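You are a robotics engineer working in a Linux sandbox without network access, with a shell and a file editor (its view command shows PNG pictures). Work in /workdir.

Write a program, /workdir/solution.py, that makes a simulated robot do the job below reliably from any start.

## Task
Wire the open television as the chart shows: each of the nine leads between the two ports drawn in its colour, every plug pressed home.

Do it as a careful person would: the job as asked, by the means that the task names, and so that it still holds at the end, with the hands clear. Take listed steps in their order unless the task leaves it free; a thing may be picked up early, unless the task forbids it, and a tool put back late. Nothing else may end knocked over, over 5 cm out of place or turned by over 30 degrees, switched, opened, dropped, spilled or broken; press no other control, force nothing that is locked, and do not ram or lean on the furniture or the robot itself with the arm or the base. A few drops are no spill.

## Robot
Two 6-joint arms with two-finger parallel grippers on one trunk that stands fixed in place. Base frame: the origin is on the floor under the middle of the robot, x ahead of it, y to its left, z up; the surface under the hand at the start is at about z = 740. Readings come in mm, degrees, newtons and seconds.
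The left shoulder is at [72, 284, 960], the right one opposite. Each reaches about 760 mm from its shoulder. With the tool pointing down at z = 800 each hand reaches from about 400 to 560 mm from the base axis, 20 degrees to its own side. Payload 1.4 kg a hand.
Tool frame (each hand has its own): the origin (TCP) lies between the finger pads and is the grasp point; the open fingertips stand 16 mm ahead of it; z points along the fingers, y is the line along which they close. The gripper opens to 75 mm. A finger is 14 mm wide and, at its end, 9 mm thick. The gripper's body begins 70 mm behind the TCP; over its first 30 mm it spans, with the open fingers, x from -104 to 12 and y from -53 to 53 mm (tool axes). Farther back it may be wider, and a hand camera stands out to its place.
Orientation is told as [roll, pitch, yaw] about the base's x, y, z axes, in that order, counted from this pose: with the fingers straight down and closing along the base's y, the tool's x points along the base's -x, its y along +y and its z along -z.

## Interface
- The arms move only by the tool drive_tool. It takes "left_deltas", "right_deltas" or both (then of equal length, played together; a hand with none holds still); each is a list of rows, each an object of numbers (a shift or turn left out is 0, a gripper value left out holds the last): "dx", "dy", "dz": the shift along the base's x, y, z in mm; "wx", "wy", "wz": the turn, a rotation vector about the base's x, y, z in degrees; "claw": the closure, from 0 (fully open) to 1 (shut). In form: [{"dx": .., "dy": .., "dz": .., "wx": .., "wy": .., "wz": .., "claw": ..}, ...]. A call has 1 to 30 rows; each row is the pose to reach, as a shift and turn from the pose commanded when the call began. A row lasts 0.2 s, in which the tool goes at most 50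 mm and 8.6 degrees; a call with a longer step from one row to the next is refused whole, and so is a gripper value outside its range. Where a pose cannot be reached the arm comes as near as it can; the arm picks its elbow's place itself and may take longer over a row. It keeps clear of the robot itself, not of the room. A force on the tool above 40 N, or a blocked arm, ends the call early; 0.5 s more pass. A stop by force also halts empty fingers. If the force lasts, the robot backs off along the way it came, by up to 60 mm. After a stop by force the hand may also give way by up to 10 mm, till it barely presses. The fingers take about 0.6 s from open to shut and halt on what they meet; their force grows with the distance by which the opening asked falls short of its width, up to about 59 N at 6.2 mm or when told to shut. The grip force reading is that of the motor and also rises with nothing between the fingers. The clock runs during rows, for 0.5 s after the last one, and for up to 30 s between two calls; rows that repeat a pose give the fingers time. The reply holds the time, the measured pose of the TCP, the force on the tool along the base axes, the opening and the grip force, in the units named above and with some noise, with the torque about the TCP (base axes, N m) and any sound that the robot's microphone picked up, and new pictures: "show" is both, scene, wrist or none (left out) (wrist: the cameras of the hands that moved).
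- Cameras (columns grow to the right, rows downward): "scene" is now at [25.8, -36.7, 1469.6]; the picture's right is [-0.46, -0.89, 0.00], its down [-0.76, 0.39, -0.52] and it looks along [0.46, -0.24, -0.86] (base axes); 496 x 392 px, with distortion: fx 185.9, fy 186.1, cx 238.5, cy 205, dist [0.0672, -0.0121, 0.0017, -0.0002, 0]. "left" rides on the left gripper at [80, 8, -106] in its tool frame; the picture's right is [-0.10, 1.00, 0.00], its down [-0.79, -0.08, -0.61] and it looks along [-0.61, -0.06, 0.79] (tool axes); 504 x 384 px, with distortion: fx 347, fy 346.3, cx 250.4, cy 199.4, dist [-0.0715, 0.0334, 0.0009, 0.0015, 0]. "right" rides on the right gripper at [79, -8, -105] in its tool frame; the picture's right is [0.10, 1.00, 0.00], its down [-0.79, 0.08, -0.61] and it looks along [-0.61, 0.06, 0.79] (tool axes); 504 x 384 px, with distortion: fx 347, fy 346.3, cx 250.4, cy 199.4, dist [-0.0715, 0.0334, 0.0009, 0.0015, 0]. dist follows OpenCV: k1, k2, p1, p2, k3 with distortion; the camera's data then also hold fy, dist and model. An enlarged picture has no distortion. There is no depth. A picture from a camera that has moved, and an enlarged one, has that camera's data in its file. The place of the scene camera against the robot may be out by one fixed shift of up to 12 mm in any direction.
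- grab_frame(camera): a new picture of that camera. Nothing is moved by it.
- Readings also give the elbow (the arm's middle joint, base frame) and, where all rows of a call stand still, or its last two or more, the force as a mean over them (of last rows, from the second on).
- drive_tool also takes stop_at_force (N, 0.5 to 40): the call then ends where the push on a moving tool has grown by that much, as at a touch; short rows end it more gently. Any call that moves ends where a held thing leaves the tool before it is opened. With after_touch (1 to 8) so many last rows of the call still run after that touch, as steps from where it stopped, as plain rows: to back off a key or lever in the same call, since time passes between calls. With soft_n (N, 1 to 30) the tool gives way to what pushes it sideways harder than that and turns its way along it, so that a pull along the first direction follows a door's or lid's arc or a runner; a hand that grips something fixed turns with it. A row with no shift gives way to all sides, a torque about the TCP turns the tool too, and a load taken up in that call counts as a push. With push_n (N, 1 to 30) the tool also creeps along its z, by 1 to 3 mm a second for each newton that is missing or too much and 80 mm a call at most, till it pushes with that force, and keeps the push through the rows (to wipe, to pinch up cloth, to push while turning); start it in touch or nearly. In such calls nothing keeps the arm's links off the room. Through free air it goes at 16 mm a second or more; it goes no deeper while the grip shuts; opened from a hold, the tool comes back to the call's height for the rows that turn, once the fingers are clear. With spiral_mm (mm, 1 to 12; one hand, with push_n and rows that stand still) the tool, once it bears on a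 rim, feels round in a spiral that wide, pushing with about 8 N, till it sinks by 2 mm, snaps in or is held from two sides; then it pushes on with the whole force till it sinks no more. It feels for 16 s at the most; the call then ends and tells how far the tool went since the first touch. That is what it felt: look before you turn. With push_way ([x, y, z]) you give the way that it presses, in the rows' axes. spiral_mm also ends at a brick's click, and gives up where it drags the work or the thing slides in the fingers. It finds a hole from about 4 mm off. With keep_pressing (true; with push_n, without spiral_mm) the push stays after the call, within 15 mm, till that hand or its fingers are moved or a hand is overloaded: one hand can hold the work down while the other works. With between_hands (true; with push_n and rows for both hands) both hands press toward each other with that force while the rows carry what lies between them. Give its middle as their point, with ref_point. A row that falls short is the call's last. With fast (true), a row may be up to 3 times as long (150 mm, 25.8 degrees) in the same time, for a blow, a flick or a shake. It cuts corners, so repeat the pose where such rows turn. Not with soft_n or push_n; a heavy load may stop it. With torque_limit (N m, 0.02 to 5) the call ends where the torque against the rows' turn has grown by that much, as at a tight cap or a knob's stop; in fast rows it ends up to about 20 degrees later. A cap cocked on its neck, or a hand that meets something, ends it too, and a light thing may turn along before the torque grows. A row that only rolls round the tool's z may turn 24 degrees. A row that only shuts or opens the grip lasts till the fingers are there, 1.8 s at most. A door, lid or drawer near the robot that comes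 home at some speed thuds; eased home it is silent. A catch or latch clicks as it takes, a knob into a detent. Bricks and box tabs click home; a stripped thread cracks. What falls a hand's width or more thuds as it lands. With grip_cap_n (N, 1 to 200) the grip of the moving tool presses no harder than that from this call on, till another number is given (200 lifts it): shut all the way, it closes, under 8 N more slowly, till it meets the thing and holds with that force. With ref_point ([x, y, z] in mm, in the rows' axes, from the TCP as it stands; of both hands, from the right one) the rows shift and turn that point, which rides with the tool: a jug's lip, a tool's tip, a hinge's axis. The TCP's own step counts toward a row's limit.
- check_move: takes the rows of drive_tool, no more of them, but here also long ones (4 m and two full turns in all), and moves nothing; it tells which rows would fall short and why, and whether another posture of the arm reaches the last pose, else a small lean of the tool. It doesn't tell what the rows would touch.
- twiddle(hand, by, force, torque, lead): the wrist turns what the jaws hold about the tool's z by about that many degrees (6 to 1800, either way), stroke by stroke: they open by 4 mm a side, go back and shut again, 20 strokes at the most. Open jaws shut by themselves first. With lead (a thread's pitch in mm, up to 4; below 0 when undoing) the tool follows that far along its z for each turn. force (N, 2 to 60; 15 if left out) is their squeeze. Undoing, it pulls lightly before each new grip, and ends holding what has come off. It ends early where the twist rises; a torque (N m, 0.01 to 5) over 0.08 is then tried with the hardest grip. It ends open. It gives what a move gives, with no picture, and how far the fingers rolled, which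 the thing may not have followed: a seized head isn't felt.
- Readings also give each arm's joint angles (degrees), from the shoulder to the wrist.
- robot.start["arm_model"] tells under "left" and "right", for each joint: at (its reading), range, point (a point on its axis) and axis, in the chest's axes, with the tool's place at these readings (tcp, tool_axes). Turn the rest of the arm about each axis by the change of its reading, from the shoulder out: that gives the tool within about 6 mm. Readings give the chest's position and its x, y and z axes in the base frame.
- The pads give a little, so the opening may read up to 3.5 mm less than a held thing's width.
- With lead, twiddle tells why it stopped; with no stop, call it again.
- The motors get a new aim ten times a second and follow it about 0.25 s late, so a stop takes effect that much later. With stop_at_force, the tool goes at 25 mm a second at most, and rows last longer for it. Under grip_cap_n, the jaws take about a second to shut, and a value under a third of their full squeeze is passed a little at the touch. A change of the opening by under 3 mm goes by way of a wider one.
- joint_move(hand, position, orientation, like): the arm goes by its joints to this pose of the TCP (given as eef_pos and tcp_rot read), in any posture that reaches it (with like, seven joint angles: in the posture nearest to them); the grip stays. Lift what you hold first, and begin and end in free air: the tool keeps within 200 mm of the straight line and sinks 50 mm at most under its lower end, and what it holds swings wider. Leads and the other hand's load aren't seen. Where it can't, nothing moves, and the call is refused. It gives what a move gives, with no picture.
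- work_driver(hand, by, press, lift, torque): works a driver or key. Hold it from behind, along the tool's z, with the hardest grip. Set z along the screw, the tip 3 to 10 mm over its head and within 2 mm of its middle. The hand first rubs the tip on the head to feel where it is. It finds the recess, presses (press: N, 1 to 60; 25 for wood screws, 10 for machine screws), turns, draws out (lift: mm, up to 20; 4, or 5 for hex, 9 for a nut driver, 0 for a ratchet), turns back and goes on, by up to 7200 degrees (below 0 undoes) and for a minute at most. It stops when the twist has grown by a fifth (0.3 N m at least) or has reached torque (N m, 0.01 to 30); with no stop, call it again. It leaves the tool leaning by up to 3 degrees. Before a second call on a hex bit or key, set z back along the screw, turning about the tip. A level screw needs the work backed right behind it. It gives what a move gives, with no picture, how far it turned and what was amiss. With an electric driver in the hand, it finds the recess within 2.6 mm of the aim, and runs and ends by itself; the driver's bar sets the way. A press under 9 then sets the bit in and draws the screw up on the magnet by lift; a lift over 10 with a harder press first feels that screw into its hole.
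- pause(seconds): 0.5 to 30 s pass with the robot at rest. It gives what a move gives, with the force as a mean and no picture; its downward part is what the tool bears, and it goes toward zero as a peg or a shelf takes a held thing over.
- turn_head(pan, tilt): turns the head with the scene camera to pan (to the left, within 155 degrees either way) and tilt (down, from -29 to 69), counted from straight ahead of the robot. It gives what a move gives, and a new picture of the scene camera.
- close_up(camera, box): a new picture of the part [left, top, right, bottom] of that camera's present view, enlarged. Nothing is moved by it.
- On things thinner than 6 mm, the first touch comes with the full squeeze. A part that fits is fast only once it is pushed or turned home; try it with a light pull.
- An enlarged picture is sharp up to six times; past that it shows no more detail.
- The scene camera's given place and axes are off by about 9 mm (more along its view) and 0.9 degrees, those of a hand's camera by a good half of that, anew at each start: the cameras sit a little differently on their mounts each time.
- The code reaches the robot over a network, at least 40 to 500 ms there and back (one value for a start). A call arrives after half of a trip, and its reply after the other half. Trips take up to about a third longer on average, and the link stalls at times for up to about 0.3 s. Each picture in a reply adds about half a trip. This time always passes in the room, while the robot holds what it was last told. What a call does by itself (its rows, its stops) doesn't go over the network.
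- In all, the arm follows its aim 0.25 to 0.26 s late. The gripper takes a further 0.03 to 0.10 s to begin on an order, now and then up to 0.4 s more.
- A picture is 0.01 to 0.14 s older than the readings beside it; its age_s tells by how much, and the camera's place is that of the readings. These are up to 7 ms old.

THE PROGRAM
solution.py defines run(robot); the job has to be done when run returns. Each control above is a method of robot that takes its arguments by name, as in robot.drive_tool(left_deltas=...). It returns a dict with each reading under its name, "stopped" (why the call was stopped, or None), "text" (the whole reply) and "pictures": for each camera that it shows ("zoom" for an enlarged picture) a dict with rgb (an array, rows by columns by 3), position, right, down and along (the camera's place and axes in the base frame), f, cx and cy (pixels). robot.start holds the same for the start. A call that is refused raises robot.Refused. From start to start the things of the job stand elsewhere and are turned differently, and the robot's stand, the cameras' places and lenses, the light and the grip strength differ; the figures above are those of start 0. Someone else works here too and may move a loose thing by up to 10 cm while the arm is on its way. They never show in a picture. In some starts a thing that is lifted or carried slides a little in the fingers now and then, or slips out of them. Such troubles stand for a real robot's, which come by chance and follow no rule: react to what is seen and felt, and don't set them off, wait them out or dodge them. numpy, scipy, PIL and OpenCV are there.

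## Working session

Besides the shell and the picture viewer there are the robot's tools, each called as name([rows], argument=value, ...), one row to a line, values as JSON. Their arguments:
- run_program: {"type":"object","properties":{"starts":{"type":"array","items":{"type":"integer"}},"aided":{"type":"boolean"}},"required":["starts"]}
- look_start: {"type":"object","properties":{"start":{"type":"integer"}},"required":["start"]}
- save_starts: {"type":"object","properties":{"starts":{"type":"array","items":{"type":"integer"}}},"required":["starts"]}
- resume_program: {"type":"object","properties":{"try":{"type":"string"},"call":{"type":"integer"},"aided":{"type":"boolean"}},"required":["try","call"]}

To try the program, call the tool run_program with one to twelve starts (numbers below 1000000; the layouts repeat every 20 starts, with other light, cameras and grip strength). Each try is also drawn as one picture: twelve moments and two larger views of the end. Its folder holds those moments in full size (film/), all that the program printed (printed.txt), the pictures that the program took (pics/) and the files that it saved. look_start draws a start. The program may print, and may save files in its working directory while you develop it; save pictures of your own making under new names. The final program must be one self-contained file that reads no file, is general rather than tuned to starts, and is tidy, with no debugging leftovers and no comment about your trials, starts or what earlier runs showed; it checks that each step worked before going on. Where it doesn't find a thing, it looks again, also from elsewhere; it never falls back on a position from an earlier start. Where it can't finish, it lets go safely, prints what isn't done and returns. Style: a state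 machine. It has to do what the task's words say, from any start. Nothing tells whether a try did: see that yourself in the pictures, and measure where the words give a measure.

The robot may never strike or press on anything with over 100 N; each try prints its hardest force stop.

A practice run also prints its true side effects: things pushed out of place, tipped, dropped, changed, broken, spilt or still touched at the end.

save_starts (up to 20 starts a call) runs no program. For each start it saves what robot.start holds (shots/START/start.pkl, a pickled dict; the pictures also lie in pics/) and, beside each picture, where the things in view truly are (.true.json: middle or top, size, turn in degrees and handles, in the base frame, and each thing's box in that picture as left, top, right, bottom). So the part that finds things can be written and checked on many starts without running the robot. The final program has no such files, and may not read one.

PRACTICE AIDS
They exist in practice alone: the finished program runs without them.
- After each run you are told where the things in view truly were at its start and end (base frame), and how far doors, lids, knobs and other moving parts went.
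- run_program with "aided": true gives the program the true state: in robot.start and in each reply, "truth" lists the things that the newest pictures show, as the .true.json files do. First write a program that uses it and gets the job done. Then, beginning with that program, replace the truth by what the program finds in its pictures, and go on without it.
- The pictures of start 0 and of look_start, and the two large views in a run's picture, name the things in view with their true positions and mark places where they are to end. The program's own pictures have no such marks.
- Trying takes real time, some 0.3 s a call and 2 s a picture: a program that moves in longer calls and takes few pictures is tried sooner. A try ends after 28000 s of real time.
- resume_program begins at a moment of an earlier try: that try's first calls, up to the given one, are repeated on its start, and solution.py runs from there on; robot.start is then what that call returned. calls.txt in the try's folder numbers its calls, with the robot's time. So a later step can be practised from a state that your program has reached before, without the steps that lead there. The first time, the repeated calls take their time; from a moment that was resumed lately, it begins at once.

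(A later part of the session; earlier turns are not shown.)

View /workdir/dev/a.png

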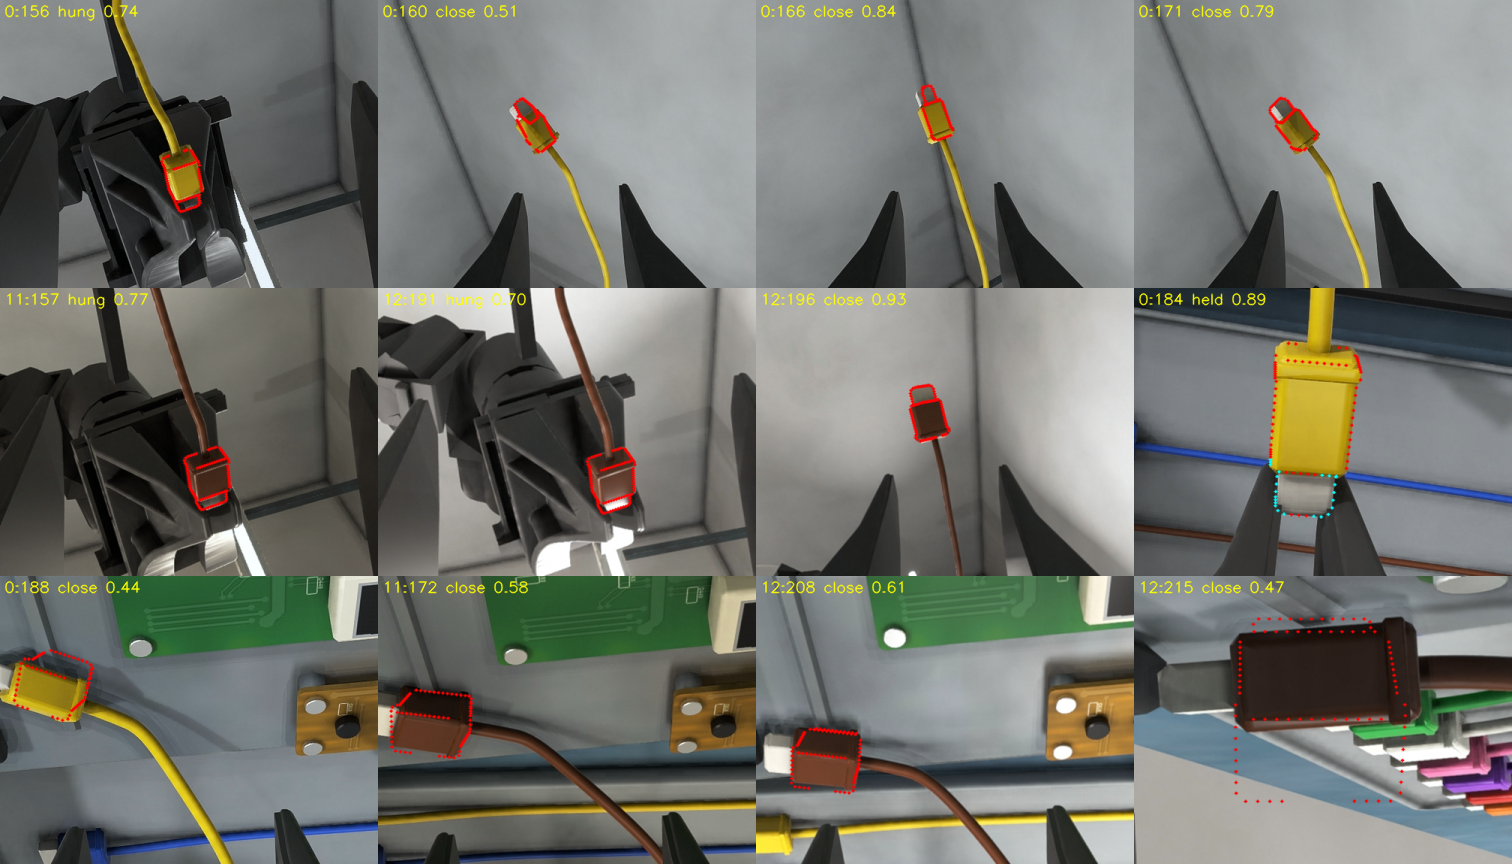

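```bash
cd /workdir/dev; wc -l p*.py; cat p6_work.py
```

```text
    59 p0_dbg.py
   276 p1_geom.py
   138 p2_tv.py
   262 p3_plug.py
   107 p4_hand.py
   256 p5_arm.py
   524 p6_work.py
   361 p7_job.py
     6 p8_dbg.py
    31 pd.py
    16 plate.py
    18 plate2.py
    12 plot.py
    16 pops.py
  2082 total


# ---------------------------------------------------------------- handling plugs
# The right hand holds a plug by its tongue, across the fingers; the left holds it by its body, along them.

PAD = np.array([0.0, 0.0, 12.5])  # where between the fingers a plug is held
GRIP_POINT = np.array([0.0, 0.0, -18.0])  # where on a plug the left hand holds it
BY_TONGUE = pose([1, 0, 7], ry(-97))
BY_FACES = pose(R=ry(90) @ rz(-90)) @ pose(-BODY)  # how the left hand holds a hanging plug to untwist its cable
REAR = np.array([0.0, 0.0, -PLUG_LENGTH])
TIP_CORNERS = lattice([-7.3, 7.3], [0], [FINGERTIP])
SPOTS = np.array([(76, -72, CHASSIS[4]), (78, -28, BOARD_Z)])  # free places on the set, where a plug is stood on its tip
LIFT = [(205, 60), (175, 120), (120, 185), (70, 235), (60, 275)]  # distance and height of the cable's held end
ARCH = [(53, 197, 15), (75, 182, 15), (112, 150, 18), (138, 95, 30)]  # the same, and the cable's rise there
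TAUT = (155, 60)  # the same, while its other end is plugged in
APPROACH = [(50, 24, 5), (22, 5, 2), (8, 3, 1), (0, 3, 1)]  # at what distance a plug is looked for, how wide and how deep
AIMS = [(0, 0), (0, 0), (1.3, 0), (-1.3, 0), (0, 0.9), (0, -0.9)]  # how far beside a slot's middle each try aims
ON_RIM = -0.9  # the height at which a tip reads that is lightly pressed on a socket's rim
PRESS = 14.0
LIKED_ANGLE = 18
CARRY_HEIGHT = 90.0
FAR_SIDE = 310.0  # the hands keep on this side of the chart
HANGING_PLACE = (350, -10)  # in the base frame
DRAG_SAG = 14.0  # so far below the tray the fingers aim to slide it


def held_at(angle, grip=PAD):
    """A plug's pose in the left hand. At an angle of 0 it points along the fingers; above 0, toward the camera's side."""
    return pose(grip, ry(angle)) @ pose(-GRIP_POINT)


def angle_of(held):
    return np.degrees(np.arctan2(held[0, 2], held[2, 2]))


def upright(held, socket, height, lean=0):
    """The tool's pose that holds the plug straight down, but for a lean, with its tip so high over a socket."""
    return pose(mouth(socket) + height * UP, ry(lean) @ DOWN) @ inv(held)


def round_plug(plug, reach):
    return apply(plug, lattice([0], [-reach - 13, reach + 13], [-PLUG_LENGTH - reach, reach]))


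def ray_to(pic, plug):
    """The direction in which the picture's camera sees a plug, in the plug's axes."""
    return unit(BODY - apply(inv(plug), pic.eye))


def land(arm, goal, point, tolerance):
    """Lowers the tool to a pose, anew if the joints' friction has led a point of it aside by more than the tolerance."""
    for again in (True, True, False):
        arm.shake_to(goal, 4)
        miss = (apply(arm.tool(), point) - apply(goal, point)) * [1, 1, 0]
        log("   land", apply(arm.tool(), point) - apply(goal, point))
        if not again or (abs(miss[:2]) < tolerance).all():
            return
        arm.aim = pose(0.4 * miss @ arm.rig.base[:3, :3]) @ arm.aim
        arm.move(lifted(goal, 4))


def tongue_grasp(arm, plug):
    """The tool's pose for taking a lying plug by its tongue, with the fingertips on the floor."""
    def leant(lean):
        T = plug_pose(apply(plug, [0, 0, 0.3]), heading(plug[:3, 2]), lean) @ pose(-PAD)
        return lifted(T, plug[2, 3] - PLUG_THICKNESS / 2 - apply(T, TIP_CORNERS)[:, 2].min())

    return max(map(leant, range(0, -30, -5)), key=lambda T: min(arm.room(T), arm.room(lifted(T, 50)), 2))


def pick_up(arm, lead, plug):
    """Takes a lying plug by its tongue. Gives the pose in which it lay."""
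    grasp = tongue_grasp(arm, plug)
    arm.move(arm.eased(lifted(grasp, 130)), lifted(grasp, 55), opening=60)
    for reach, levels, swing, height in ((36, (-8, 0, 8), 18, 18), (6, (0,), 6, 9), (3, (0,), 6, None)):
        pic = arm.look(round_plug(plug, reach))
        shifts = lattice(span(reach, 1.5), span(reach, 1.5), levels)
        plug, share = fit_plug([pic], lead, turned(plug, BODY, rolls=span(swing, 6)), shifts, leeway((10, 10, 10), (3, 3, 3)))
        dbg_keep(arm, pic, "lying", lead, plug, share)
        if share < 0.4:
            raise Setback("its plug isn't where it was seen")
        plug = plug_pose(plug[:3, 3], heading(plug[:3, 2]), -90)
        grasp = tongue_grasp(arm, plug)
        if height:
            arm.settle(lifted(grasp, height), 1.2, 2, opening=lead.width + 5)
    land(arm, lifted(grasp, -2), PAD, 1.0)
    if abs(arm.grip(0) - (lead.width - 4.2)) > 1.5:
        raise Setback("the fingers missed its tongue")
    held = inv(arm.tool()) @ plug
    log("picked", held[:3, 3], angle_of(held))
    arm.held = pose([held[0, 3], 0, 12.0], ry(angle_of(held)))
    return plug


def trailing(arm, other, yaw, distance, height, rise=0, swing=0):
    """The tool's pose that holds its plug this far and high from a point, with the cable rising toward that point."""
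    return plug_pose(other + rz(yaw) @ [distance, 0, height], yaw + swing, rise - 90) @ pose(-REAR) @ inv(arm.held)


def way_up(arm, plug, other):
    """The tool's poses that lift a lead by a plug without dragging it, till its plug at the other point hangs free."""
    length = apply(plug, REAR) - other
    way = [trailing(arm, other, heading(length), min(distance, norm(length)), height) for distance, height in LIFT]
    return [arm.eased(T) for T in (lifted(arm.tool(), 20), *way)]


def spot_for(lead):
    """Where a lead's plug is stood: a white one doesn't show well on the bare chassis."""
    return SPOTS[int(lead.colour == "white")]


def over_spot(arm, spot, distance, height, rise):
    return max((trailing(arm, spot, yaw, distance, height, rise) for yaw in range(-90, -40, 5)), key=lambda T: min(arm.room(T), 2))


def stand_plug(arm, lead):
    """Lowers the hanging plug onto its spot and bends the cable aside in an arch, so that it stands on its tip."""
    spot = spot_for(lead)
    arm.move(arm.eased(over_spot(arm, spot, 53, 260, 15)), pace=25)
    arm.sight_set()
    measure_held(arm, lead, [view_held(arm)], 2, span(40, 8), 1.0)
    arm.settle(over_spot(arm, spot, 53, 225, 15), 2, 2)
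    arm.move(*[over_spot(arm, spot, *step) for step in ARCH], pace=10)


def fit_loose(pic, lead, plug, reach, depth, floor=None):
    """Fits a plug that may be turned any way, within a reach and a depth of the pose given, or with its tip on a floor."""
    sways = (span(10, 10), span(30, 10), span(30, 15)) if reach > 10 else ([0], span(10, 10), span(12, 12))
    shifts = lattice(span(reach, reach / 13), span(reach, reach / 13), span(2 * depth, 10) if floor is None else [0])
    spread = leeway((6, 6, 6), (4, 5, 6), ray_to(pic, plug), depth if floor is None else 1.0)
    if floor is None:
        return fit_plug([pic], lead, turned(plug, BODY, *sways), shifts @ pic.T[:3, :3].T, spread, (4, 4, 6))
    found, share = fit_plug([pic], lead, turned(plug, np.zeros(3), *sways), shifts, spread, (4, 4, 6))
    ray = found[:3, 3] - pic.eye
    return pose(ray * (floor + 0.3 - found[2, 3]) / ray[2]) @ found, share


def fit_fixed(pic, lead, plug, reach, depth):
    """Fits a plug that is held turned in a known way, within a reach and a depth of the pose given."""
    shifts = lattice(span(reach, reach / 13), span(reach, reach / 13), span(2 * depth, 10)) @ pic.T[:3, :3].T
    return fit_plug([pic], lead, [plug], shifts, leeway((6, 6, 6), (0.5, 0.5, 0.5), ray_to(pic, plug), depth, 4), shaded=True)


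def close_in(arm, lead, plug, hold, stages, fit):
    """Goes through stages of the approach that ends with a plug at the pose `hold` in the tool. Gives its pose as seen.

    One near look that doesn't agree with those before is passed over.
    """
    doubted = False
    for distance, reach, depth in stages:
        goal = backed(plug @ inv(hold), distance)
        if arm.room(goal) < -5:
            raise Setback("its plug is out of reach")
        arm.settle(goal, 1.5 if distance else 1.0, 2, 20 if distance else 5, opening=lead.width + 22)
        pic = arm.look(round_plug(plug, reach))
        found, share = fit(pic, lead, plug, reach, depth)
        dbg_keep(arm, pic, "close", lead, found, share, plug)
        if share > 0.4 if reach > 10 else share > 0.35 and norm(apply(found, BODY) - apply(plug, BODY)) < 2 * reach:
            plug = found
        elif reach > 10 or doubted:
            raise Setback("its plug isn't where it should be")
        else:
            doubted = True
    return plug


def standing_tilt(angle):
    """The tilt at which a standing plug leaves both hands room, if the left one is to hold it at this angle."""
    return min(-15, angle - 17)


def right_plug(left, right, lead, plug, angle, fit):
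    """Looks at the standing plug and rights it by its cable, till the left hand can take it. Gives its pose."""
    for again in (True, True, False):
        plug = close_in(left, lead, plug, held_at(angle), APPROACH[:1], fit)
        wrong = np.degrees(np.arctan2(plug[1, 2], -plug[2, 2])) - standing_tilt(angle)
        log("   wrong", wrong)
        if not again or abs(wrong) < 11:
            return plug
        pull = np.clip(-wrong / 0.85, -25, 25)
        right.move(pose(pull * unit((right.plug() - plug)[:3, 3] * [1, 1, 0])) @ right.tool(), pace=8)
        plug = nudge(np.array([0, 0, 0, 0.85 * pull, 0, 0]), plug[:3, 3]) @ plug


def take_body(arm, lead, plug, angle, stages, fit):
    plug = close_in(arm, lead, plug, held_at(angle), stages, fit)
    held = inv(arm.tool()) @ plug
    if abs(arm.grip(0) - (lead.width - 1.4)) > 1.2:
        raise Setback("the fingers missed its plug")
    arm.held = held_at(angle_of(held), apply(held, GRIP_POINT) * [1, 0, 1])


def take_tongue(arm, lead, plug):
    """Takes a plug from the other hand. Where the camera has misjudged its distance, the fingers shut on its body or on air."""
    plug = close_in(arm, lead, plug, BY_TONGUE, [(60, 36, 8), *APPROACH[1:]], fit_fixed)
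    for _ in range(4):
        held = inv(arm.tool()) @ plug
        excess = arm.grip(0) - (lead.width - 4.2)
        log("   tongue", excess)
        if abs(excess) < 1.2:
            arm.held = centred(held)
            return
        arm.grip(lead.width + 22)
        plug = arm.tool() @ pose((4.5 if excess > 0 else -6) * unit((held - arm.mount)[:3, 3])) @ inv(arm.tool()) @ plug
        arm.settle(plug @ inv(BY_TONGUE), 1.0, 2, 5)
    raise Setback("the fingers missed its tongue")


def centred(held):
    """A held plug's pose without what the fingers don't allow: a shift along their y, and turns about their x and z."""
    return pose(held[:3, 3] * [1, 0, 1], ry(angle_of(held)))


def view_held(arm):
    """An enlarged picture of the held plug, in the tool frame."""
    pic = arm.look(round_plug(arm.plug(), 8))
    pic.T = arm.mount
    return pic


def measure_held(arm, lead, pics, slide, angles, depth, play=3.0, least=0.35):
    """Fits the held plug to pictures in the tool frame; it may have slid and turned by so much. Gives how well it fits."""
    ray, guess = ray_to(pics[0], arm.held), centred(arm.held)
    across = guess[:3, :3] @ unit(np.cross(ray, [0, 1, 0]))
    shifts = np.array([a * across + [0, b, 0] for a in span(slide, 0.25) for b in span(1.0, 0.5)])
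    guesses, spread = turned(guess, apply(inv(guess), PAD), tilts=angles), leeway((2, 0.6, 2), (0.7, play, 0.7), ray, depth)
    held, share = fit_plug(pics, lead, guesses, shifts, spread, shaded=arm.name == "left")
    dbg_keep(arm, pics[-1], "held", lead, held, share, arm.held)
    if share > least:
        arm.held = held
    return share


def check_hold(arm, lead, pics):
    """Measures the held plug anew: near where it was, and farther off if it clearly fits better there."""
    share = measure_held(arm, lead, pics, 3, span(4, 4), 0.7)
    if share < 0.55:
        measure_held(arm, lead, pics, 7, span(28, 4), 1.0, least=max(share + 0.12, 0.5))


def sight_line(arm):
    """The direction in which the hand's camera sees the held plug's tip, in the plug's axes."""
    return -unit(apply(inv(arm.held), arm.mount[:3, 3]))


def sight_mouth(arm, lead, socket):
    """Corrects the readings and the held plug's pose by an enlarged picture of the plug over its slot."""
    pic = arm.look(np.vstack([mouth(socket) + lattice([-7, 7], [-13, 13], [0]), round_plug(arm.plug(), 3)]))
    in_hand = copy.deepcopy(pic)
    in_hand.T = arm.mount
    measure_held(arm, lead, [in_hand], 2.5, [0], 0.0, 0.3)
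    for part in plug_parts(lead.width):
        pic.hide(apply(arm.plug(), part), 5)
    edges, ray = slot_edges(SOCKETS[[socket]], 0.5), unit(mouth(socket) - pic.eye)
    shifts = lattice(span(5, 0.25), span(5, 0.25), [0]) @ pic.T[:3, :3].T
    shifts -= np.outer(shifts @ ray, ray)
    start = pose(shifts[score_shifts(pic, np.eye(4), edges, shifts, 6, 1.0).argmax()])
    T, share = fit_edges([pic], edges, start, leeway((3, 3, 3), (0, 0, 0), ray), (8, 5, 4), mouth(socket), floor=0.1)
    dbg_keep(arm, pic, "slot", lead, T, share, arm.plug(), socket)
    if share > 0.45:
        arm.correct(inv(T))
    return share > 0.45


def room_at(arm, held, socket, lean=0):
    """How well an arm that holds a plug like this can work at a socket."""
    seated = upright(held, socket, -TONGUE, lean)
    return min(map(arm.room, [upright(held, socket, 18, lean), seated, arm.pressing(seated, held[:3, 3], PRESS)]))


def best_lean(arm, socket):
    """The least lean of the held plug that lets the arm work at a socket."""
    if room_at(arm, arm.held, socket) >= 0:
        return 0
    return max(range(-12, 13), key=lambda lean: min(room_at(arm, arm.held, socket, lean), 0) - abs(lean) / 5)


def at_port(arm, socket, height):
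    return upright(arm.held, socket, height, best_lean(arm, socket))


def best_angle(arm, socket, liked):
    """The angle to hold a plug at for a socket, with some play to both sides."""
    def worth(angle):
        return min(3, *(room_at(arm, held_at(angle + play), socket) for play in (-5, 5))) - abs(angle - liked) / 15

    return max(range(-15, 46, 3), key=worth)


def press(arm, forces, resting):
    """Presses the held plug straight down from the pose in which it rests."""
    arm.move(*[arm.pressing(lifted(resting, -min(force / 2, TONGUE)), arm.held[:3, 3], force) for force in forces])
    log("   press", forces[-1], arm.plug()[2, 3], arm.rig.sounds["snap"])


def hover(arm, lead, socket, lean):
    """Holds the plug as low over its slot as leaves that in view, and corrects the readings there."""
    ray = sight_line(arm) @ ry(lean)
    height = np.clip(4.5 * ray[2] / abs(ray[0]), 4.5, 11)
    arm.settle(upright(arm.held, socket, height, lean), 0.8, 2)
    if not sight_mouth(arm, lead, socket):
        arm.settle(upright(arm.held, socket, height + 5, lean), 2, 1)
        arm.sight_set(near=True)
        sight_mouth(arm, lead, socket)
        arm.settle(upright(arm.held, socket, height, lean), 0.8, 2)


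def plug_in(arm, lead, socket):
    """Brings the held plug from over a socket home into it, which a snap tells.

    The camera judges the plug's distance only roughly. Where a light touch finds its tip at the wrong height,
    the plug is farther or nearer than it seemed, and so beside the slot.
    """
    sounds, misses = arm.rig.sounds, 0
    for _ in range(len(AIMS) + 3):
        snaps, lean = sounds["snap"], best_lean(arm, socket)
        log("   lean", lean, room_at(arm, arm.held, socket, lean))
        if misses == len(AIMS) or room_at(arm, arm.held, socket, lean) < -4 or angle_of(arm.held) < -24:
            break
        hover(arm, lead, socket, lean)
        land(arm, pose([*AIMS[misses], 0]) @ upright(arm.held, socket, -0.8, lean), arm.held[:3, 3], (0.9, 0.6))
        resting = arm.corrected(arm.aim)
        press(arm, [1, 2, 3, 3], resting)
        touched = arm.plug()[2, 3]
        if -3.6 < touched < 0.3:
            press(arm, [5, 7, 9, 11, PRESS, PRESS, PRESS], resting)
            if sounds["snap"] == snaps and arm.plug()[2, 3] < touched - 3.5:
                press(arm, [17, 20, 20, 20], resting)
            if sounds["snap"] == snaps:
                press(arm, [8, 3, 2], resting)
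        if sounds["snap"] > snaps:
            return
        log("   MISS touched", touched, "now", arm.plug()[:3, 3] - mouth(socket))
        dbg_look(arm, "miss", lead, socket)
        ray, risen = sight_line(arm), lifted(arm.tool(), 11)
        arm.held = arm.held @ pose(np.clip((touched - ON_RIM) / ray[2], -9, 6) * ray)
        misses += abs(touched - ON_RIM) < 1.2
        arm.move(risen, pace=10)
        check_hold(arm, lead, [view_held(arm)])
    raise Setback("its plug didn't go in")


def withdraw(arm, rise, distance=25):
    """Opens the fingers a little, draws them back where there is room for it, and lifts them."""
    arm.held = None
    arm.grip(min(arm.get("grip_width") + 17, OPENING))
    clear = max(backed(arm.tool(), distance), lifted(arm.tool(), 25), key=lambda T: min(arm.room(T), -2))
    try:
        arm.move(clear, arm.eased(lifted(clear, rise)), pace=20)
    except Setback:
        arm.aim = arm.read()
        arm.follow([lifted(arm.aim, height) for height in range(15, rise + 1, 15)])


def let_go(arm):
    """Takes the load off a seated plug and lets go of it."""
    arm.held = None
    arm.wiggle([blend(arm.corrected(arm.aim), lifted(arm.tool(), -1), k) for k in (0.4, 0.7, 1, 1, 1)])
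    withdraw(arm, 100)


def beside(left, right, T, bearing):
    """The right tool's pose that keeps the cable taut from the left one's plug at the pose T.

    bearing: the heading from that plug, the cable's rise at the right hand, and its swing to the side.
    """
    return trailing(right, apply(T @ left.held, REAR) * [1, 1, 0], bearing[0], *TAUT, *bearing[1:])


def best_bearing(left, right, T, liked):
    """The bearing near the liked one at which the right hand has room beside the left one at the pose T."""
    choices = lattice(range(-115, -30, 15), range(0, 41, 10), range(-30, 31, 15))
    costs, best = abs(choices - liked) @ [0.03, 0.06, 0.04], (-np.inf, None)
    for cost, bearing in sorted(zip(costs, choices), key=lambda item: item[0]):
        if 4 - cost < best[0]:
            break
        tool = beside(left, right, T, bearing)
        room = min(4, right.room(tool), (apart(left.as_read(T), right.as_read(tool)) - 45) / 3, (FAR_SIDE - apply(tool, PALM)[:, 0].max()) / 5)
        if room - cost > best[0]:
            best = room - cost, bearing
    log("bearing", best[1], best[0])
    return best[1]


def ways_to(left, right, socket):
    """Both tools' poses that carry a lead over the others, till the left hand's plug is over a socket."""
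    start = lifted(left.tool(), CARRY_HEIGHT - left.plug()[2, 3])
    way = [left.eased(blend(start, at_port(left, socket, CARRY_HEIGHT), k)) for k in np.linspace(0, 1, 4)]
    first = np.array([heading(right.plug()[:3, 2]), 20, 0])
    last = best_bearing(left, right, at_port(left, socket, 0), np.array([-70, 20, 0]))
    bearings = [best_bearing(left, right, T, liked) for T, liked in zip(way, np.linspace(first, last, 4))] + [last]
    way.append(left.eased(at_port(left, socket, 25)))
    return {left: way, right: [beside(left, right, T, bearing) for T, bearing in zip(way, bearings)]}


def meeting(left, right, anchor, holds, attempt):
    """The pose at which the hands pass a plug, within a cable's reach of a point; another one at each attempt.

    holds: the plug's pose in the left and in the right hand.
    """
    liked = np.array([-60 + 15 * (0, -1, 1)[attempt % 3], -25, 0, 0, 100 + 20 * (attempt % 2), 95])
    choices = lattice(range(-90, 0, 15), range(-55, -10, 10), range(-30, 31, 15), range(-45, 46, 15), [100, 120, 140], [95, 120])
    choices = choices[norm(choices[:, 4:]) < 172]
    costs, best = abs(choices - liked) @ [0.025, 0.05, 0.1, 0.06, 0.03, 0.03], (-np.inf, None)
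    for cost, (yaw, tilt, roll, twist, distance, height) in sorted(zip(costs, choices), key=lambda item: item[0]):
        if 7 - cost < best[0]:
            break
        plug = pose(anchor + rz(yaw) @ [distance, 0, height], rz(yaw) @ rx(roll) @ ry(tilt) @ rz(twist) @ DOWN)
        tools = [plug @ inv(hold) for hold in holds]
        room = min(7, right.room(tools[1]), (min(map(lowest, tools)) - 5) / 3)
        if room - cost > best[0]:
            room = min(room, left.room(tools[0]), left.room(backed(tools[0], 50)), right.room(backed(tools[1], 50)) + 3)
            if room - cost > best[0]:
                best = room - cost, plug
                dbg_note((yaw, tilt, roll, twist, distance, height, room))
    log("meeting", dbg_note())
    return best[1]


def level(arm, yaw, height):
    """The tool's pose with the fingers level and the camera below, at the place where a lead is hung."""
    return arm.rig.base @ plug_pose([*HANGING_PLACE, height], yaw, -90)


def hung(arm, yaw, height):
    """The tool's pose that lets the held plug's cable hang down from that place."""
    def leant(lean):
        T = arm.rig.base @ plug_pose((0, 0, 0), yaw, lean)
        return pose(level(arm, yaw, height)[:3, 3] - apply(T @ arm.held, REAR)) @ T

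    return max(map(leant, np.linspace(-180 - angle_of(arm.held), -90, 8)), key=lambda T: min(arm.room(T), 2))


def stretch(left, right, lead):
    """Draws the cable that hangs from the right hand through the left one's fingers, till it is straight."""
    right.settle(hung(right, 80, 1200), 3, 2, 30)
    left.move(backed(level(left, -80, 1160), 90), opening=OPENING)
    left.settle(backed(level(left, -80, 1160), 60), 2, 1)
    pic = left.look(round_plug(right.plug(), 36))
    seen, share = fit_fixed(pic, lead, right.plug(), 36, 8)
    dbg_keep(left, pic, "hung", lead, seen, share, right.plug())
    if share < 0.3:
        raise Setback("its plug isn't where it should be")
    left.correct(pose(apply(right.plug(), BODY) - apply(seen, BODY)))
    left.settle(backed(level(left, -80, 1160), -6), 2, 1)
    dbg_hang(left, right, lead, "before")
    if dbg_pinch(left) < 0.8:
        raise Setback("the fingers missed its cable")
    ways = {left: [backed(level(left, -80, height), -6) for height in (1110, 1060, 1010)],
            right: [hung(right, 80, height) for height in (1222, 1244, 1266)]}
    left.rig.move(ways, 10)
    log("   stretched", apply(left.tool(), (0, 0, 0)) - apply(right.plug(), REAR), left.get("force"), left.get("grip_width"))
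    dbg_hang(left, right, lead, "taut")
    left.rig.move({arm: [arm.tool()] for arm in ways}, 10)
    left.grip(60, grip_cap_n=200)
    left.move(backed(left.tool(), 60), pace=20)


def fit_hanging(pic, lead, plug, reach, depth):
    """Fits a plug that hangs by its cable, twisted any way."""
    guesses = turned(plug, BODY, span(12, 12), span(12, 12), range(-90, 90, 15))
    shifts = lattice(span(reach, reach / 14), span(reach, reach / 14), span(2 * depth, 2 * depth)) @ pic.T[:3, :3].T
    return fit_plug([pic], lead, guesses, shifts, leeway((6, 6, 6), (5, 5, 8), ray_to(pic, plug), depth), (5, 5, 7), True)


def sight_hanging(left, right, lead, twist):
    """Brings the left hand before the plug that hangs from the right one with this twist. Gives its place and true twist."""
    right.settle(hung(right, 45 - twist / 2, 1250), 3, 1)
    yaw = heading(right.plug()[:3, 1]) - 90
    plug = plug_pose(apply(right.plug(), REAR) - (CABLE + PLUG_LENGTH) * UP, yaw + twist, 0)
    plug = close_in(left, lead, plug, BY_FACES, [(55, 32, 6)], fit_hanging)
    dbg_hang(left, right, lead, "free")
    return apply(plug, BODY), (heading(plug[:3, 1]) - yaw) % 180 - 90


def untwist(left, right, lead):
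    """Turns the hanging plug against the held one, till both lie the same way."""
    expected = 0.0
    for _ in range(6):
        body, twist = sight_hanging(left, right, lead, expected)
        log("   twist", twist, body - apply(right.plug(), REAR))
        if abs(twist) < 15:
            return
        if abs(twist - expected) > 20:
            expected = twist
            continue
        left.settle(pose(body, left.tool()[:3, :3]), 2, 1, 12)
        if abs(left.grip(0) - (PLUG_THICKNESS - 1.4)) < 1.2:
            spins = np.linspace(0, 0.5 * twist + 8 * np.sign(twist), 4)[1:]
            left.rig.move({arm: [nudge(np.r_[0, 0, 0, 0, 0, -SIDES[arm.name] * spin], body) @ arm.corrected(arm.aim) for spin in spins]
                           for arm in (left, right)}, 15)
        left.grip(50)
        left.move(backed(left.tool(), 55), pace=20)
        expected = 0.0


def cable_offset(arm, lead, place):
    """How far to the left of a place, and along its x axis, the hand's camera sees a lead's cable lie."""
    across = span(60, 1)
    profile = Map(arm.look(), level_grid(place, span(30, 1), across)).like(lead.colour).mean(0)
    log("cable", across[profile.argmax()], profile.max())
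    if profile.max() < 0.25:
        raise Setback("the hand doesn't see the leads on the tray")
    return across[profile.argmax()]


def drag(arm, place, distance):
    """Sets the shut fingers down on the tray at a place and slides it along that place's x axis."""
    arm.settle(place @ pose((FINGERTIP + 15) * UP, DOWN), 2, 1, opening=0)
    for _ in range(6):
        sag = (arm.read() - arm.aim)[2, 3]
        if abs(sag - DRAG_SAG) < 1.5:
            break
        arm.shake_to(lifted(arm.corrected(arm.aim), sag - DRAG_SAG - (8 if sag < 2.5 else 0)), 5)
    way = np.sign(distance) * place[:3, 0]
    goal = arm.tool()[:3, 3] + (abs(distance) + 4) * way
    for step in range(10):
        missing = (goal - arm.tool()[:3, 3]) @ way
        log("   drag", missing, (arm.read() - arm.aim)[:3, 3], arm.get("force"))
        if missing < 2 or norm((arm.read() - arm.aim)[:3, 3]) > 80:
            break
        arm.move(pose((np.clip(missing, 7, 20) if step else 35) * way) @ arm.corrected(arm.aim), pace=5)
    arm.move(pose(arm.tool()[:3, 3] - DRAG_SAG * UP, place[:3, :3] @ DOWN), pace=8)
    arm.move(lifted(arm.tool(), 15), arm.eased(lifted(arm.tool(), 130)), pace=20)
```

```bash
cd /workdir/dev; cat p7_job.py
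```

```text
# ---------------------------------------------------------------- the job

VIEWS = [(0, 60), (-20, 52), (20, 52)]  # the head's pan and tilt
TRAY = np.array([(-130, -600, TRAY_Z), (340, -90, TRAY_Z)])  # corners between which the tray may stand
ON_SET = np.array([(-90, -280, TRAY_Z), (300, 240, TRAY_Z)])
BENCH = np.array([(-160, -680, TRAY_Z), (400, 340, TRAY_Z)])
TRAY_PULL = 46.0
PASSING = plug_pose([380, -40, 1120], -45, -90) @ pose(R=rz(90))  # in the base frame, where a loose lead changes hands
SHADE_BIAS = 1.5  # so much farther a plug seems in the other hand's shade
PATIENCE = 3  # so many setbacks with one lead, and the others come first
GIVE_UP = 8


class Job:
    """The state machine. Each state is a method that gives the next one; a setback leads to `recover`."""

    def __init__(self, robot):
        self.rig = Rig(robot)
        self.left, self.right = self.rig.left, self.rig.right
        self.leads, self.lead = [], None
        self.setbacks, self.failed = 0, None  # of the states that concern no single lead
        self.pops = 0  # so many of the pops heard are known to be of a certain plug
        self.tray, self.drawn, self.lay = TRAY, 0.0, {}
        self.chart = self.on_tray = self.plugs = self.way_up = None

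    def run(self):
        state = self.survey
        while state is not None:
            log("STATE", state.__name__, self.lead and self.lead.colour, self.rig.reply["clock"])
            try:
                state = state()
            except Setback as setback:
                log("SETBACK", state.__name__, setback)
                dbg_over(self.rig)
                state = self.after(state, setback)
        self.report()

    def after(self, state, setback):
        """Counts a setback, and gives the state to go on with."""
        owner = self.lead or self
        owner.setbacks += 1
        if state != self.recover:
            self.failed = state
        if owner.setbacks > GIVE_UP + 2:
            print(f"Stopping: {setback}.")
            return None
        return self.recover

    def report(self):
        for lead in self.leads:
            if len(lead.seated) < 2:
                print(f"Not done: the {lead.colour} lead has {len(lead.seated)} of its 2 plugs in.")
        if not self.leads:
            print("Not done: no lead is wired.")
        elif all(len(lead.seated) == 2 for lead in self.leads):
            print("All leads are wired.")

    # ------------------------------------------------------------ looking

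    def views(self, first=0):
        """Parks the arms, turns the head to one view after another, and yields at each from which the set is found."""
        self.right.park()
        self.left.park()
        for pan, tilt in np.roll(VIEWS, -first, 0).tolist():
            self.rig.turn_head(pan, tilt)
            T, share = find_set(self.rig.camera)
            log("set", pan, show(T), share)
            if share > 0.4:
                self.rig.base = inv(T)
                yield

    def seek(self, leads, corners):
        """Yields for each of these leads that lies between two corners both ends' scores and poses."""
        pic = self.rig.look(lattice(*zip(*corners)))
        pic.hide(self.chart)
        self.rig.hide_arms(pic)
        if corners[1, 1] < 0:
            pic.hide(SET_CORNERS)
        bench = map_bench(pic, *corners)
        for lead in leads:
            score, ends = find_lead(pic, bench, lead)
            log("found", lead.colour, round(score, 2), [np.r_[own, plug[:3, 3], heading(plug[:3, 2])] for own, plug in ends])
            if score > 1.15:
                yield lead, ends

    def far_plugs(self):
        """The places of the far plugs of the coloured leads that lie on the tray, each with its x axis along the lead."""
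        for _ in self.views():
            for corners in (self.tray, TRAY):
                places = {}
                for lead, ends in self.seek([lead for lead in self.leads if lead.colour != "white"], corners):
                    near, far = sorted((apply(plug, BODY) for _, plug in ends), key=lambda body: body[0])
                    places[lead] = pose([*far[:2], TRAY_Z], rz(heading(far - near)))
                if len(places) > len(self.leads) / 2:
                    return places
        raise Setback("the leads aren't to be seen")

    def aim_right_hand(self):
        """Corrects the right hand's readings by a look at the set."""
        arm = self.right
        arm.move(arm.eased(pose([100, -150, 200], DOWN)), arm.eased(pose([80, -70, 150], DOWN)), opening=70)
        if not arm.sight_set():
            arm.move(arm.eased(pose([110, -10, 190], DOWN)))
            arm.sight_set()

    # ------------------------------------------------------------ before and after the wiring

    def survey(self):
        """Finds the set and reads the chart."""
        if not self.setbacks:
            self.left.move(pose([300, 250, 1000], DOWN))
        for _ in self.views():
            chart = find_chart(self.rig.look())
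            self.chart = apply(chart, SET_CORNERS * 1.2)
            pairs = read_chart(self.rig.look(self.chart), chart)
            if pairs:
                self.leads = [Lead(colour, sockets) for colour, sockets in pairs.items()]
                self.leads.sort(key=lambda lead: -mouth(lead.sockets[0]) @ [0.7, 1, 0])
                dbg_choose(self)
                return self.draw_tray
        raise Setback("the set or its chart isn't to be seen")

    def draw_tray(self):
        """Draws the tray nearer, so that the hand that takes the leads keeps clear of what stands behind it."""
        arm, plugs = self.right, self.far_plugs()
        self.lay = self.lay or plugs
        ends = np.array([plug[:3, 3] for plug in plugs.values()])
        self.tray = np.array([ends.min(0) - [300, 60, 0], np.minimum(ends.max(0) + [50, 60, 0], TRAY[1])])
        self.drawn = np.median([(inv(plugs[lead]) @ self.lay[lead])[0, 3] for lead in plugs if lead in self.lay])
        log("drawn", self.drawn)
        dbg_tray(self)
        if self.drawn > TRAY_PULL - 10 or self.setbacks > PATIENCE:
            return self.choose
        self.setbacks += self.on_tray is not None
        middle = ends.mean(0)
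        lead = min(plugs, key=lambda lead: norm(plugs[lead][:3, 3] - middle))
        pitch = min(norm((plugs[other] - plugs[lead])[:3, 3]) for other in plugs if other is not lead)
        place = plugs[lead] @ pose([-55, 0, 0])
        self.aim_right_hand()
        arm.move(*[arm.eased(place @ pose(height * UP, DOWN)) for height in (150, 75)])
        aside = cable_offset(arm, lead, place) + np.sign(apply(inv(place), middle)[1]) * pitch / 2
        drag(arm, place @ pose([0, aside, 0]), self.drawn - TRAY_PULL)
        self.on_tray = place @ pose([self.drawn - TRAY_PULL, aside, 0])
        return self.draw_tray

    def return_tray(self):
        """Slides the tray back."""
        arm = self.right
        if self.drawn > 20 and self.on_tray is not None and all(len(lead.seated) == 2 or dbg_skip(lead) for lead in self.leads):
            self.aim_right_hand()
            arm.move(arm.eased(self.on_tray @ pose(150 * UP, DOWN)))
            distance, self.drawn = self.drawn - 8, 0.0
            drag(arm, self.on_tray, distance)
        arm.park()
        dbg_over(self.rig)

    # ------------------------------------------------------------ one lead

    def choose(self):
        """Checks which plugs stand in their ports, and takes on the next lead."""
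        for _ in self.views():
            pic = self.rig.look(SET_CORNERS)
            pic.T = inv(locate_set(pic, np.eye(4), 0, leeway((5, 5, 4), (1, 1, 2)))[0]) @ pic.T
            dbg_stands(self, pic)
            seen = [(stands_in(pic, lead, socket), lead, socket) for lead in self.leads for socket in lead.seated]
            for rank, (share, lead, socket) in enumerate(sorted(seen, key=lambda item: item[0])):
                if share < (0.85 if rank < self.rig.sounds["pop"] - self.pops else 0.2):
                    log("SETBACK", "out", lead.colour, socket, share)
                    lead.seated.remove(socket)
            self.pops = self.rig.sounds["pop"]
            break
        waiting = [lead for lead in self.leads if len(lead.seated) < 2 and lead.setbacks < GIVE_UP]
        self.lead = min(waiting, key=lambda lead: lead.setbacks // PATIENCE, default=None)
        if self.lead is None:
            return self.return_tray
        return self.unplug if self.lead.seated else self.find

    def find(self):
        """Finds the lead, and the plug of it that the right hand reaches best."""
        arm = self.right
        for _ in self.views(self.lead.setbacks):
            for corners in (self.tray, TRAY, ON_SET, BENCH):
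                for _, ends in self.seek([self.lead], corners):
                    ends.sort(key=lambda end: (end[0] < 0.6, -arm.room(tongue_grasp(arm, end[1]))))
                    if ends[0][0] >= 0.6:
                        self.plugs = [plug for _, plug in ends]
                        return self.pick
        raise Setback("it isn't to be seen")

    def pick(self):
        """The right hand takes one plug by its tongue and lifts the lead."""
        arm, (plug, other) = self.right, self.plugs
        self.aim_right_hand()
        chord = apply(plug, BODY) - apply(other, BODY)
        if norm(chord) > CABLE + 5:
            plug = plug_pose(apply(plug, BODY), heading(chord), -90) @ pose(-BODY)
        plug = pick_up(arm, self.lead, plug)
        self.way_up = [arm.tool(), *way_up(arm, plug, apply(plug, BODY) - chord + BODY[2] * unit(chord))]
        arm.move(*self.way_up[1:], pace=25)
        return self.stand

    def stand(self):
        stand_plug(self.right, self.lead)
        dbg_truth(self.rig, self.lead, "standing")
        return self.take

    def come_over(self, goal):
        """Brings the open left hand from high above to 55 mm behind a pose, and corrects it by looks at the set."""
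        arm = self.left
        aside = [30, np.clip(60 - goal[1, 3], 0, 110), 130]
        arm.move(arm.eased(pose([40, 200, 200], DOWN)), arm.eased(pose(aside) @ goal), opening=50)
        seen = arm.sight_set()
        arm.move(arm.eased(lifted(backed(goal, 55), 50)), arm.eased(backed(goal, 55)), pace=25)
        if not arm.sight_set(near=seen) and not seen:
            raise Setback("the left hand doesn't see the set")

    def take(self):
        """The left hand takes the standing plug by its body."""
        left, lead, spot = self.left, self.lead, spot_for(self.lead)
        angle, fit = best_angle(left, lead.free, LIKED_ANGLE), partial(fit_loose, floor=spot[2])
        plug = plug_pose(spot - [10, -3, 0], -90, standing_tilt(angle) + 3)
        log("angle", angle)
        self.come_over(plug @ inv(held_at(angle)))
        take_body(left, lead, right_plug(left, self.right, lead, plug, angle, fit), angle, APPROACH[1:], fit)
        return self.carry

    def carry(self):
        """Both hands draw back from under the wired leads, and carry this one over them to its first port."""
        left, right, lead = self.left, self.right, self.lead
        views = [view_held(left)]
        for way in ([0, 0, 15], [-20, -60, 10]):
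            self.rig.move({arm: [arm.eased(pose(way) @ arm.tool())] for arm in (left, right)}, 15)
        check_hold(left, lead, [*views, view_held(left)])
        self.rig.move(ways_to(left, right, lead.free), 20)
        return self.insert

    def insert(self):
        """The left hand presses its plug home and lets go."""
        arm, lead, socket = self.left, self.lead, self.lead.free
        views = [view_held(arm)]
        for height in (17, 10):
            arm.settle(arm.eased(at_port(arm, socket, height)), 2, 1)
            arm.sight_set(near=height < 15)
        check_hold(arm, lead, [*views, view_held(arm)])
        plug_in(arm, lead, socket)
        lead.seated.append(socket)
        log("SEATED", lead.colour, socket)
        let_go(arm)
        return self.hand_over if self.right.holds() else self.choose

    def hand_over(self):
        """The left hand takes hold of the plug that the right hand has kept."""
        left, right, lead = self.left, self.right, self.lead
        hold = held_at(best_angle(left, lead.free, LIKED_ANGLE + 3))
        measure_held(right, lead, [view_held(right)], 2, span(24, 8), 1.0)
        plug = meeting(left, right, mouth(lead.seated[0]), (hold, right.held), lead.setbacks)
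        left.move(left.eased(lifted(backed(plug @ inv(hold), 100), 20)), opening=60)
        right.move(plug @ inv(right.held), pace=15)
        right.settle(plug @ inv(right.held), 3, 1)
        right.sight_set()
        take_body(left, lead, right.plug(), angle_of(hold), APPROACH, fit_fixed)
        left.held = left.held @ pose(-SHADE_BIAS * sight_line(left))
        check_hold(left, lead, [view_held(left)])
        return self.carry_on

    def carry_on(self):
        """The right hand lets go, and the left one carries the plug to the lead's second port."""
        left, right = self.left, self.right
        right.grip(40)
        right.held = None
        right.move(backed(right.tool(), 30), right.eased(lifted(backed(right.tool(), 90), 30)), pace=15)
        right.park()
        end = at_port(left, self.lead.free, 25)
        left.move(*[left.eased(T) for T in (blend(left.tool(), lifted(end, 45), 0.5), lifted(end, 45), end)], pace=20)
        return self.insert

    # ------------------------------------------------------------ after a setback

    def recover(self):
        """Draws back each hand that holds nothing, and goes on from what is still held."""
        left, right, lead = self.left, self.right, self.lead
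        for arm in (left, right):
            if not arm.holds():
                arm.held = None
                if apply(self.rig.base, arm.get("eef_pos"))[2] < 150:
                    withdraw(arm, 120)
                arm.aim = arm.read()
        if lead is None:
            return self.failed
        if lead.setbacks >= GIVE_UP:
            return self.give_up
        if left.holds() and right.holds() != bool(lead.seated) and self.failed in (self.carry, self.carry_on):
            return self.failed
        return self.resume if right.holds() else self.give if left.holds() else self.choose

    def resume(self):
        """Goes on with the lead in the right hand alone."""
        left, right = self.left, self.right
        if left.holds():
            withdraw(left, 100)
        if self.lead.seated:
            return self.hand_over
        left.park()
        right.move(right.eased(lifted(right.tool(), max(290 - right.tool()[2, 3], 0))), pace=20)
        return self.stand if self.failed == self.straighten and self.lead.setbacks % 2 else self.straighten

    def straighten(self):
        """Takes the bends and the twist out of the lead in the right hand, so that its other plug will stand."""
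        left, right, lead = self.left, self.right, self.lead
        measure_held(right, lead, [view_held(right)], 3, span(40, 8), 1.0)
        stretch(left, right, lead)
        untwist(left, right, lead)
        left.park()
        return self.stand

    def unplug(self):
        """Pulls out the one seated plug of a lead whose other plug has come loose, to begin anew."""
        arm, lead, pops = self.left, self.lead, self.rig.sounds["pop"]
        socket = lead.seated[0]
        angle = best_angle(arm, socket, LIKED_ANGLE)
        self.come_over(upright(held_at(angle), socket, -TONGUE))
        take_body(arm, lead, seated_plug(socket), angle, APPROACH, fit_fixed)
        lead.seated.clear()
        arm.move(lifted(arm.tool(), 40), pace=4)
        self.pops += self.rig.sounds["pop"] - pops
        return self.give

    def give(self):
        """Passes the left hand's plug to the right hand."""
        left, right, lead = self.left, self.right, self.lead
        left.move(left.eased(lifted(left.tool(), (70 if lead.seated else 240) - left.plug()[2, 3])), pace=10)
        check_hold(left, lead, [view_held(left)])
        if lead.seated:
            plug = meeting(left, right, mouth(lead.seated[0]), (left.held, BY_TONGUE), lead.setbacks)
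        else:
            plug = self.rig.base @ PASSING
        left.settle(plug @ inv(left.held), 2, 1)
        right.move(right.eased(pose([100, -260, 220], DOWN)), right.eased(backed(plug @ inv(BY_TONGUE), 90)), opening=60)
        if lead.seated:
            right.sight_set()
        dbg_hang(left, right, lead, "give")
        take_tongue(right, lead, left.plug())
        withdraw(left, 30, 90)
        return self.resume

    def give_up(self):
        """Lays the lead down, where it lay if it can, and lets go of it."""
        left, right, lead = self.left, self.right, self.lead
        if left.holds():
            withdraw(left, 120)
        if right.holds():
            if not lead.seated and self.way_up:
                right.move(right.eased(lifted(right.tool(), 290 - right.tool()[2, 3])), *self.way_up[::-1], pace=20)
            withdraw(right, 120)
        return self.choose


def run(robot):
    Job(robot).run()
```

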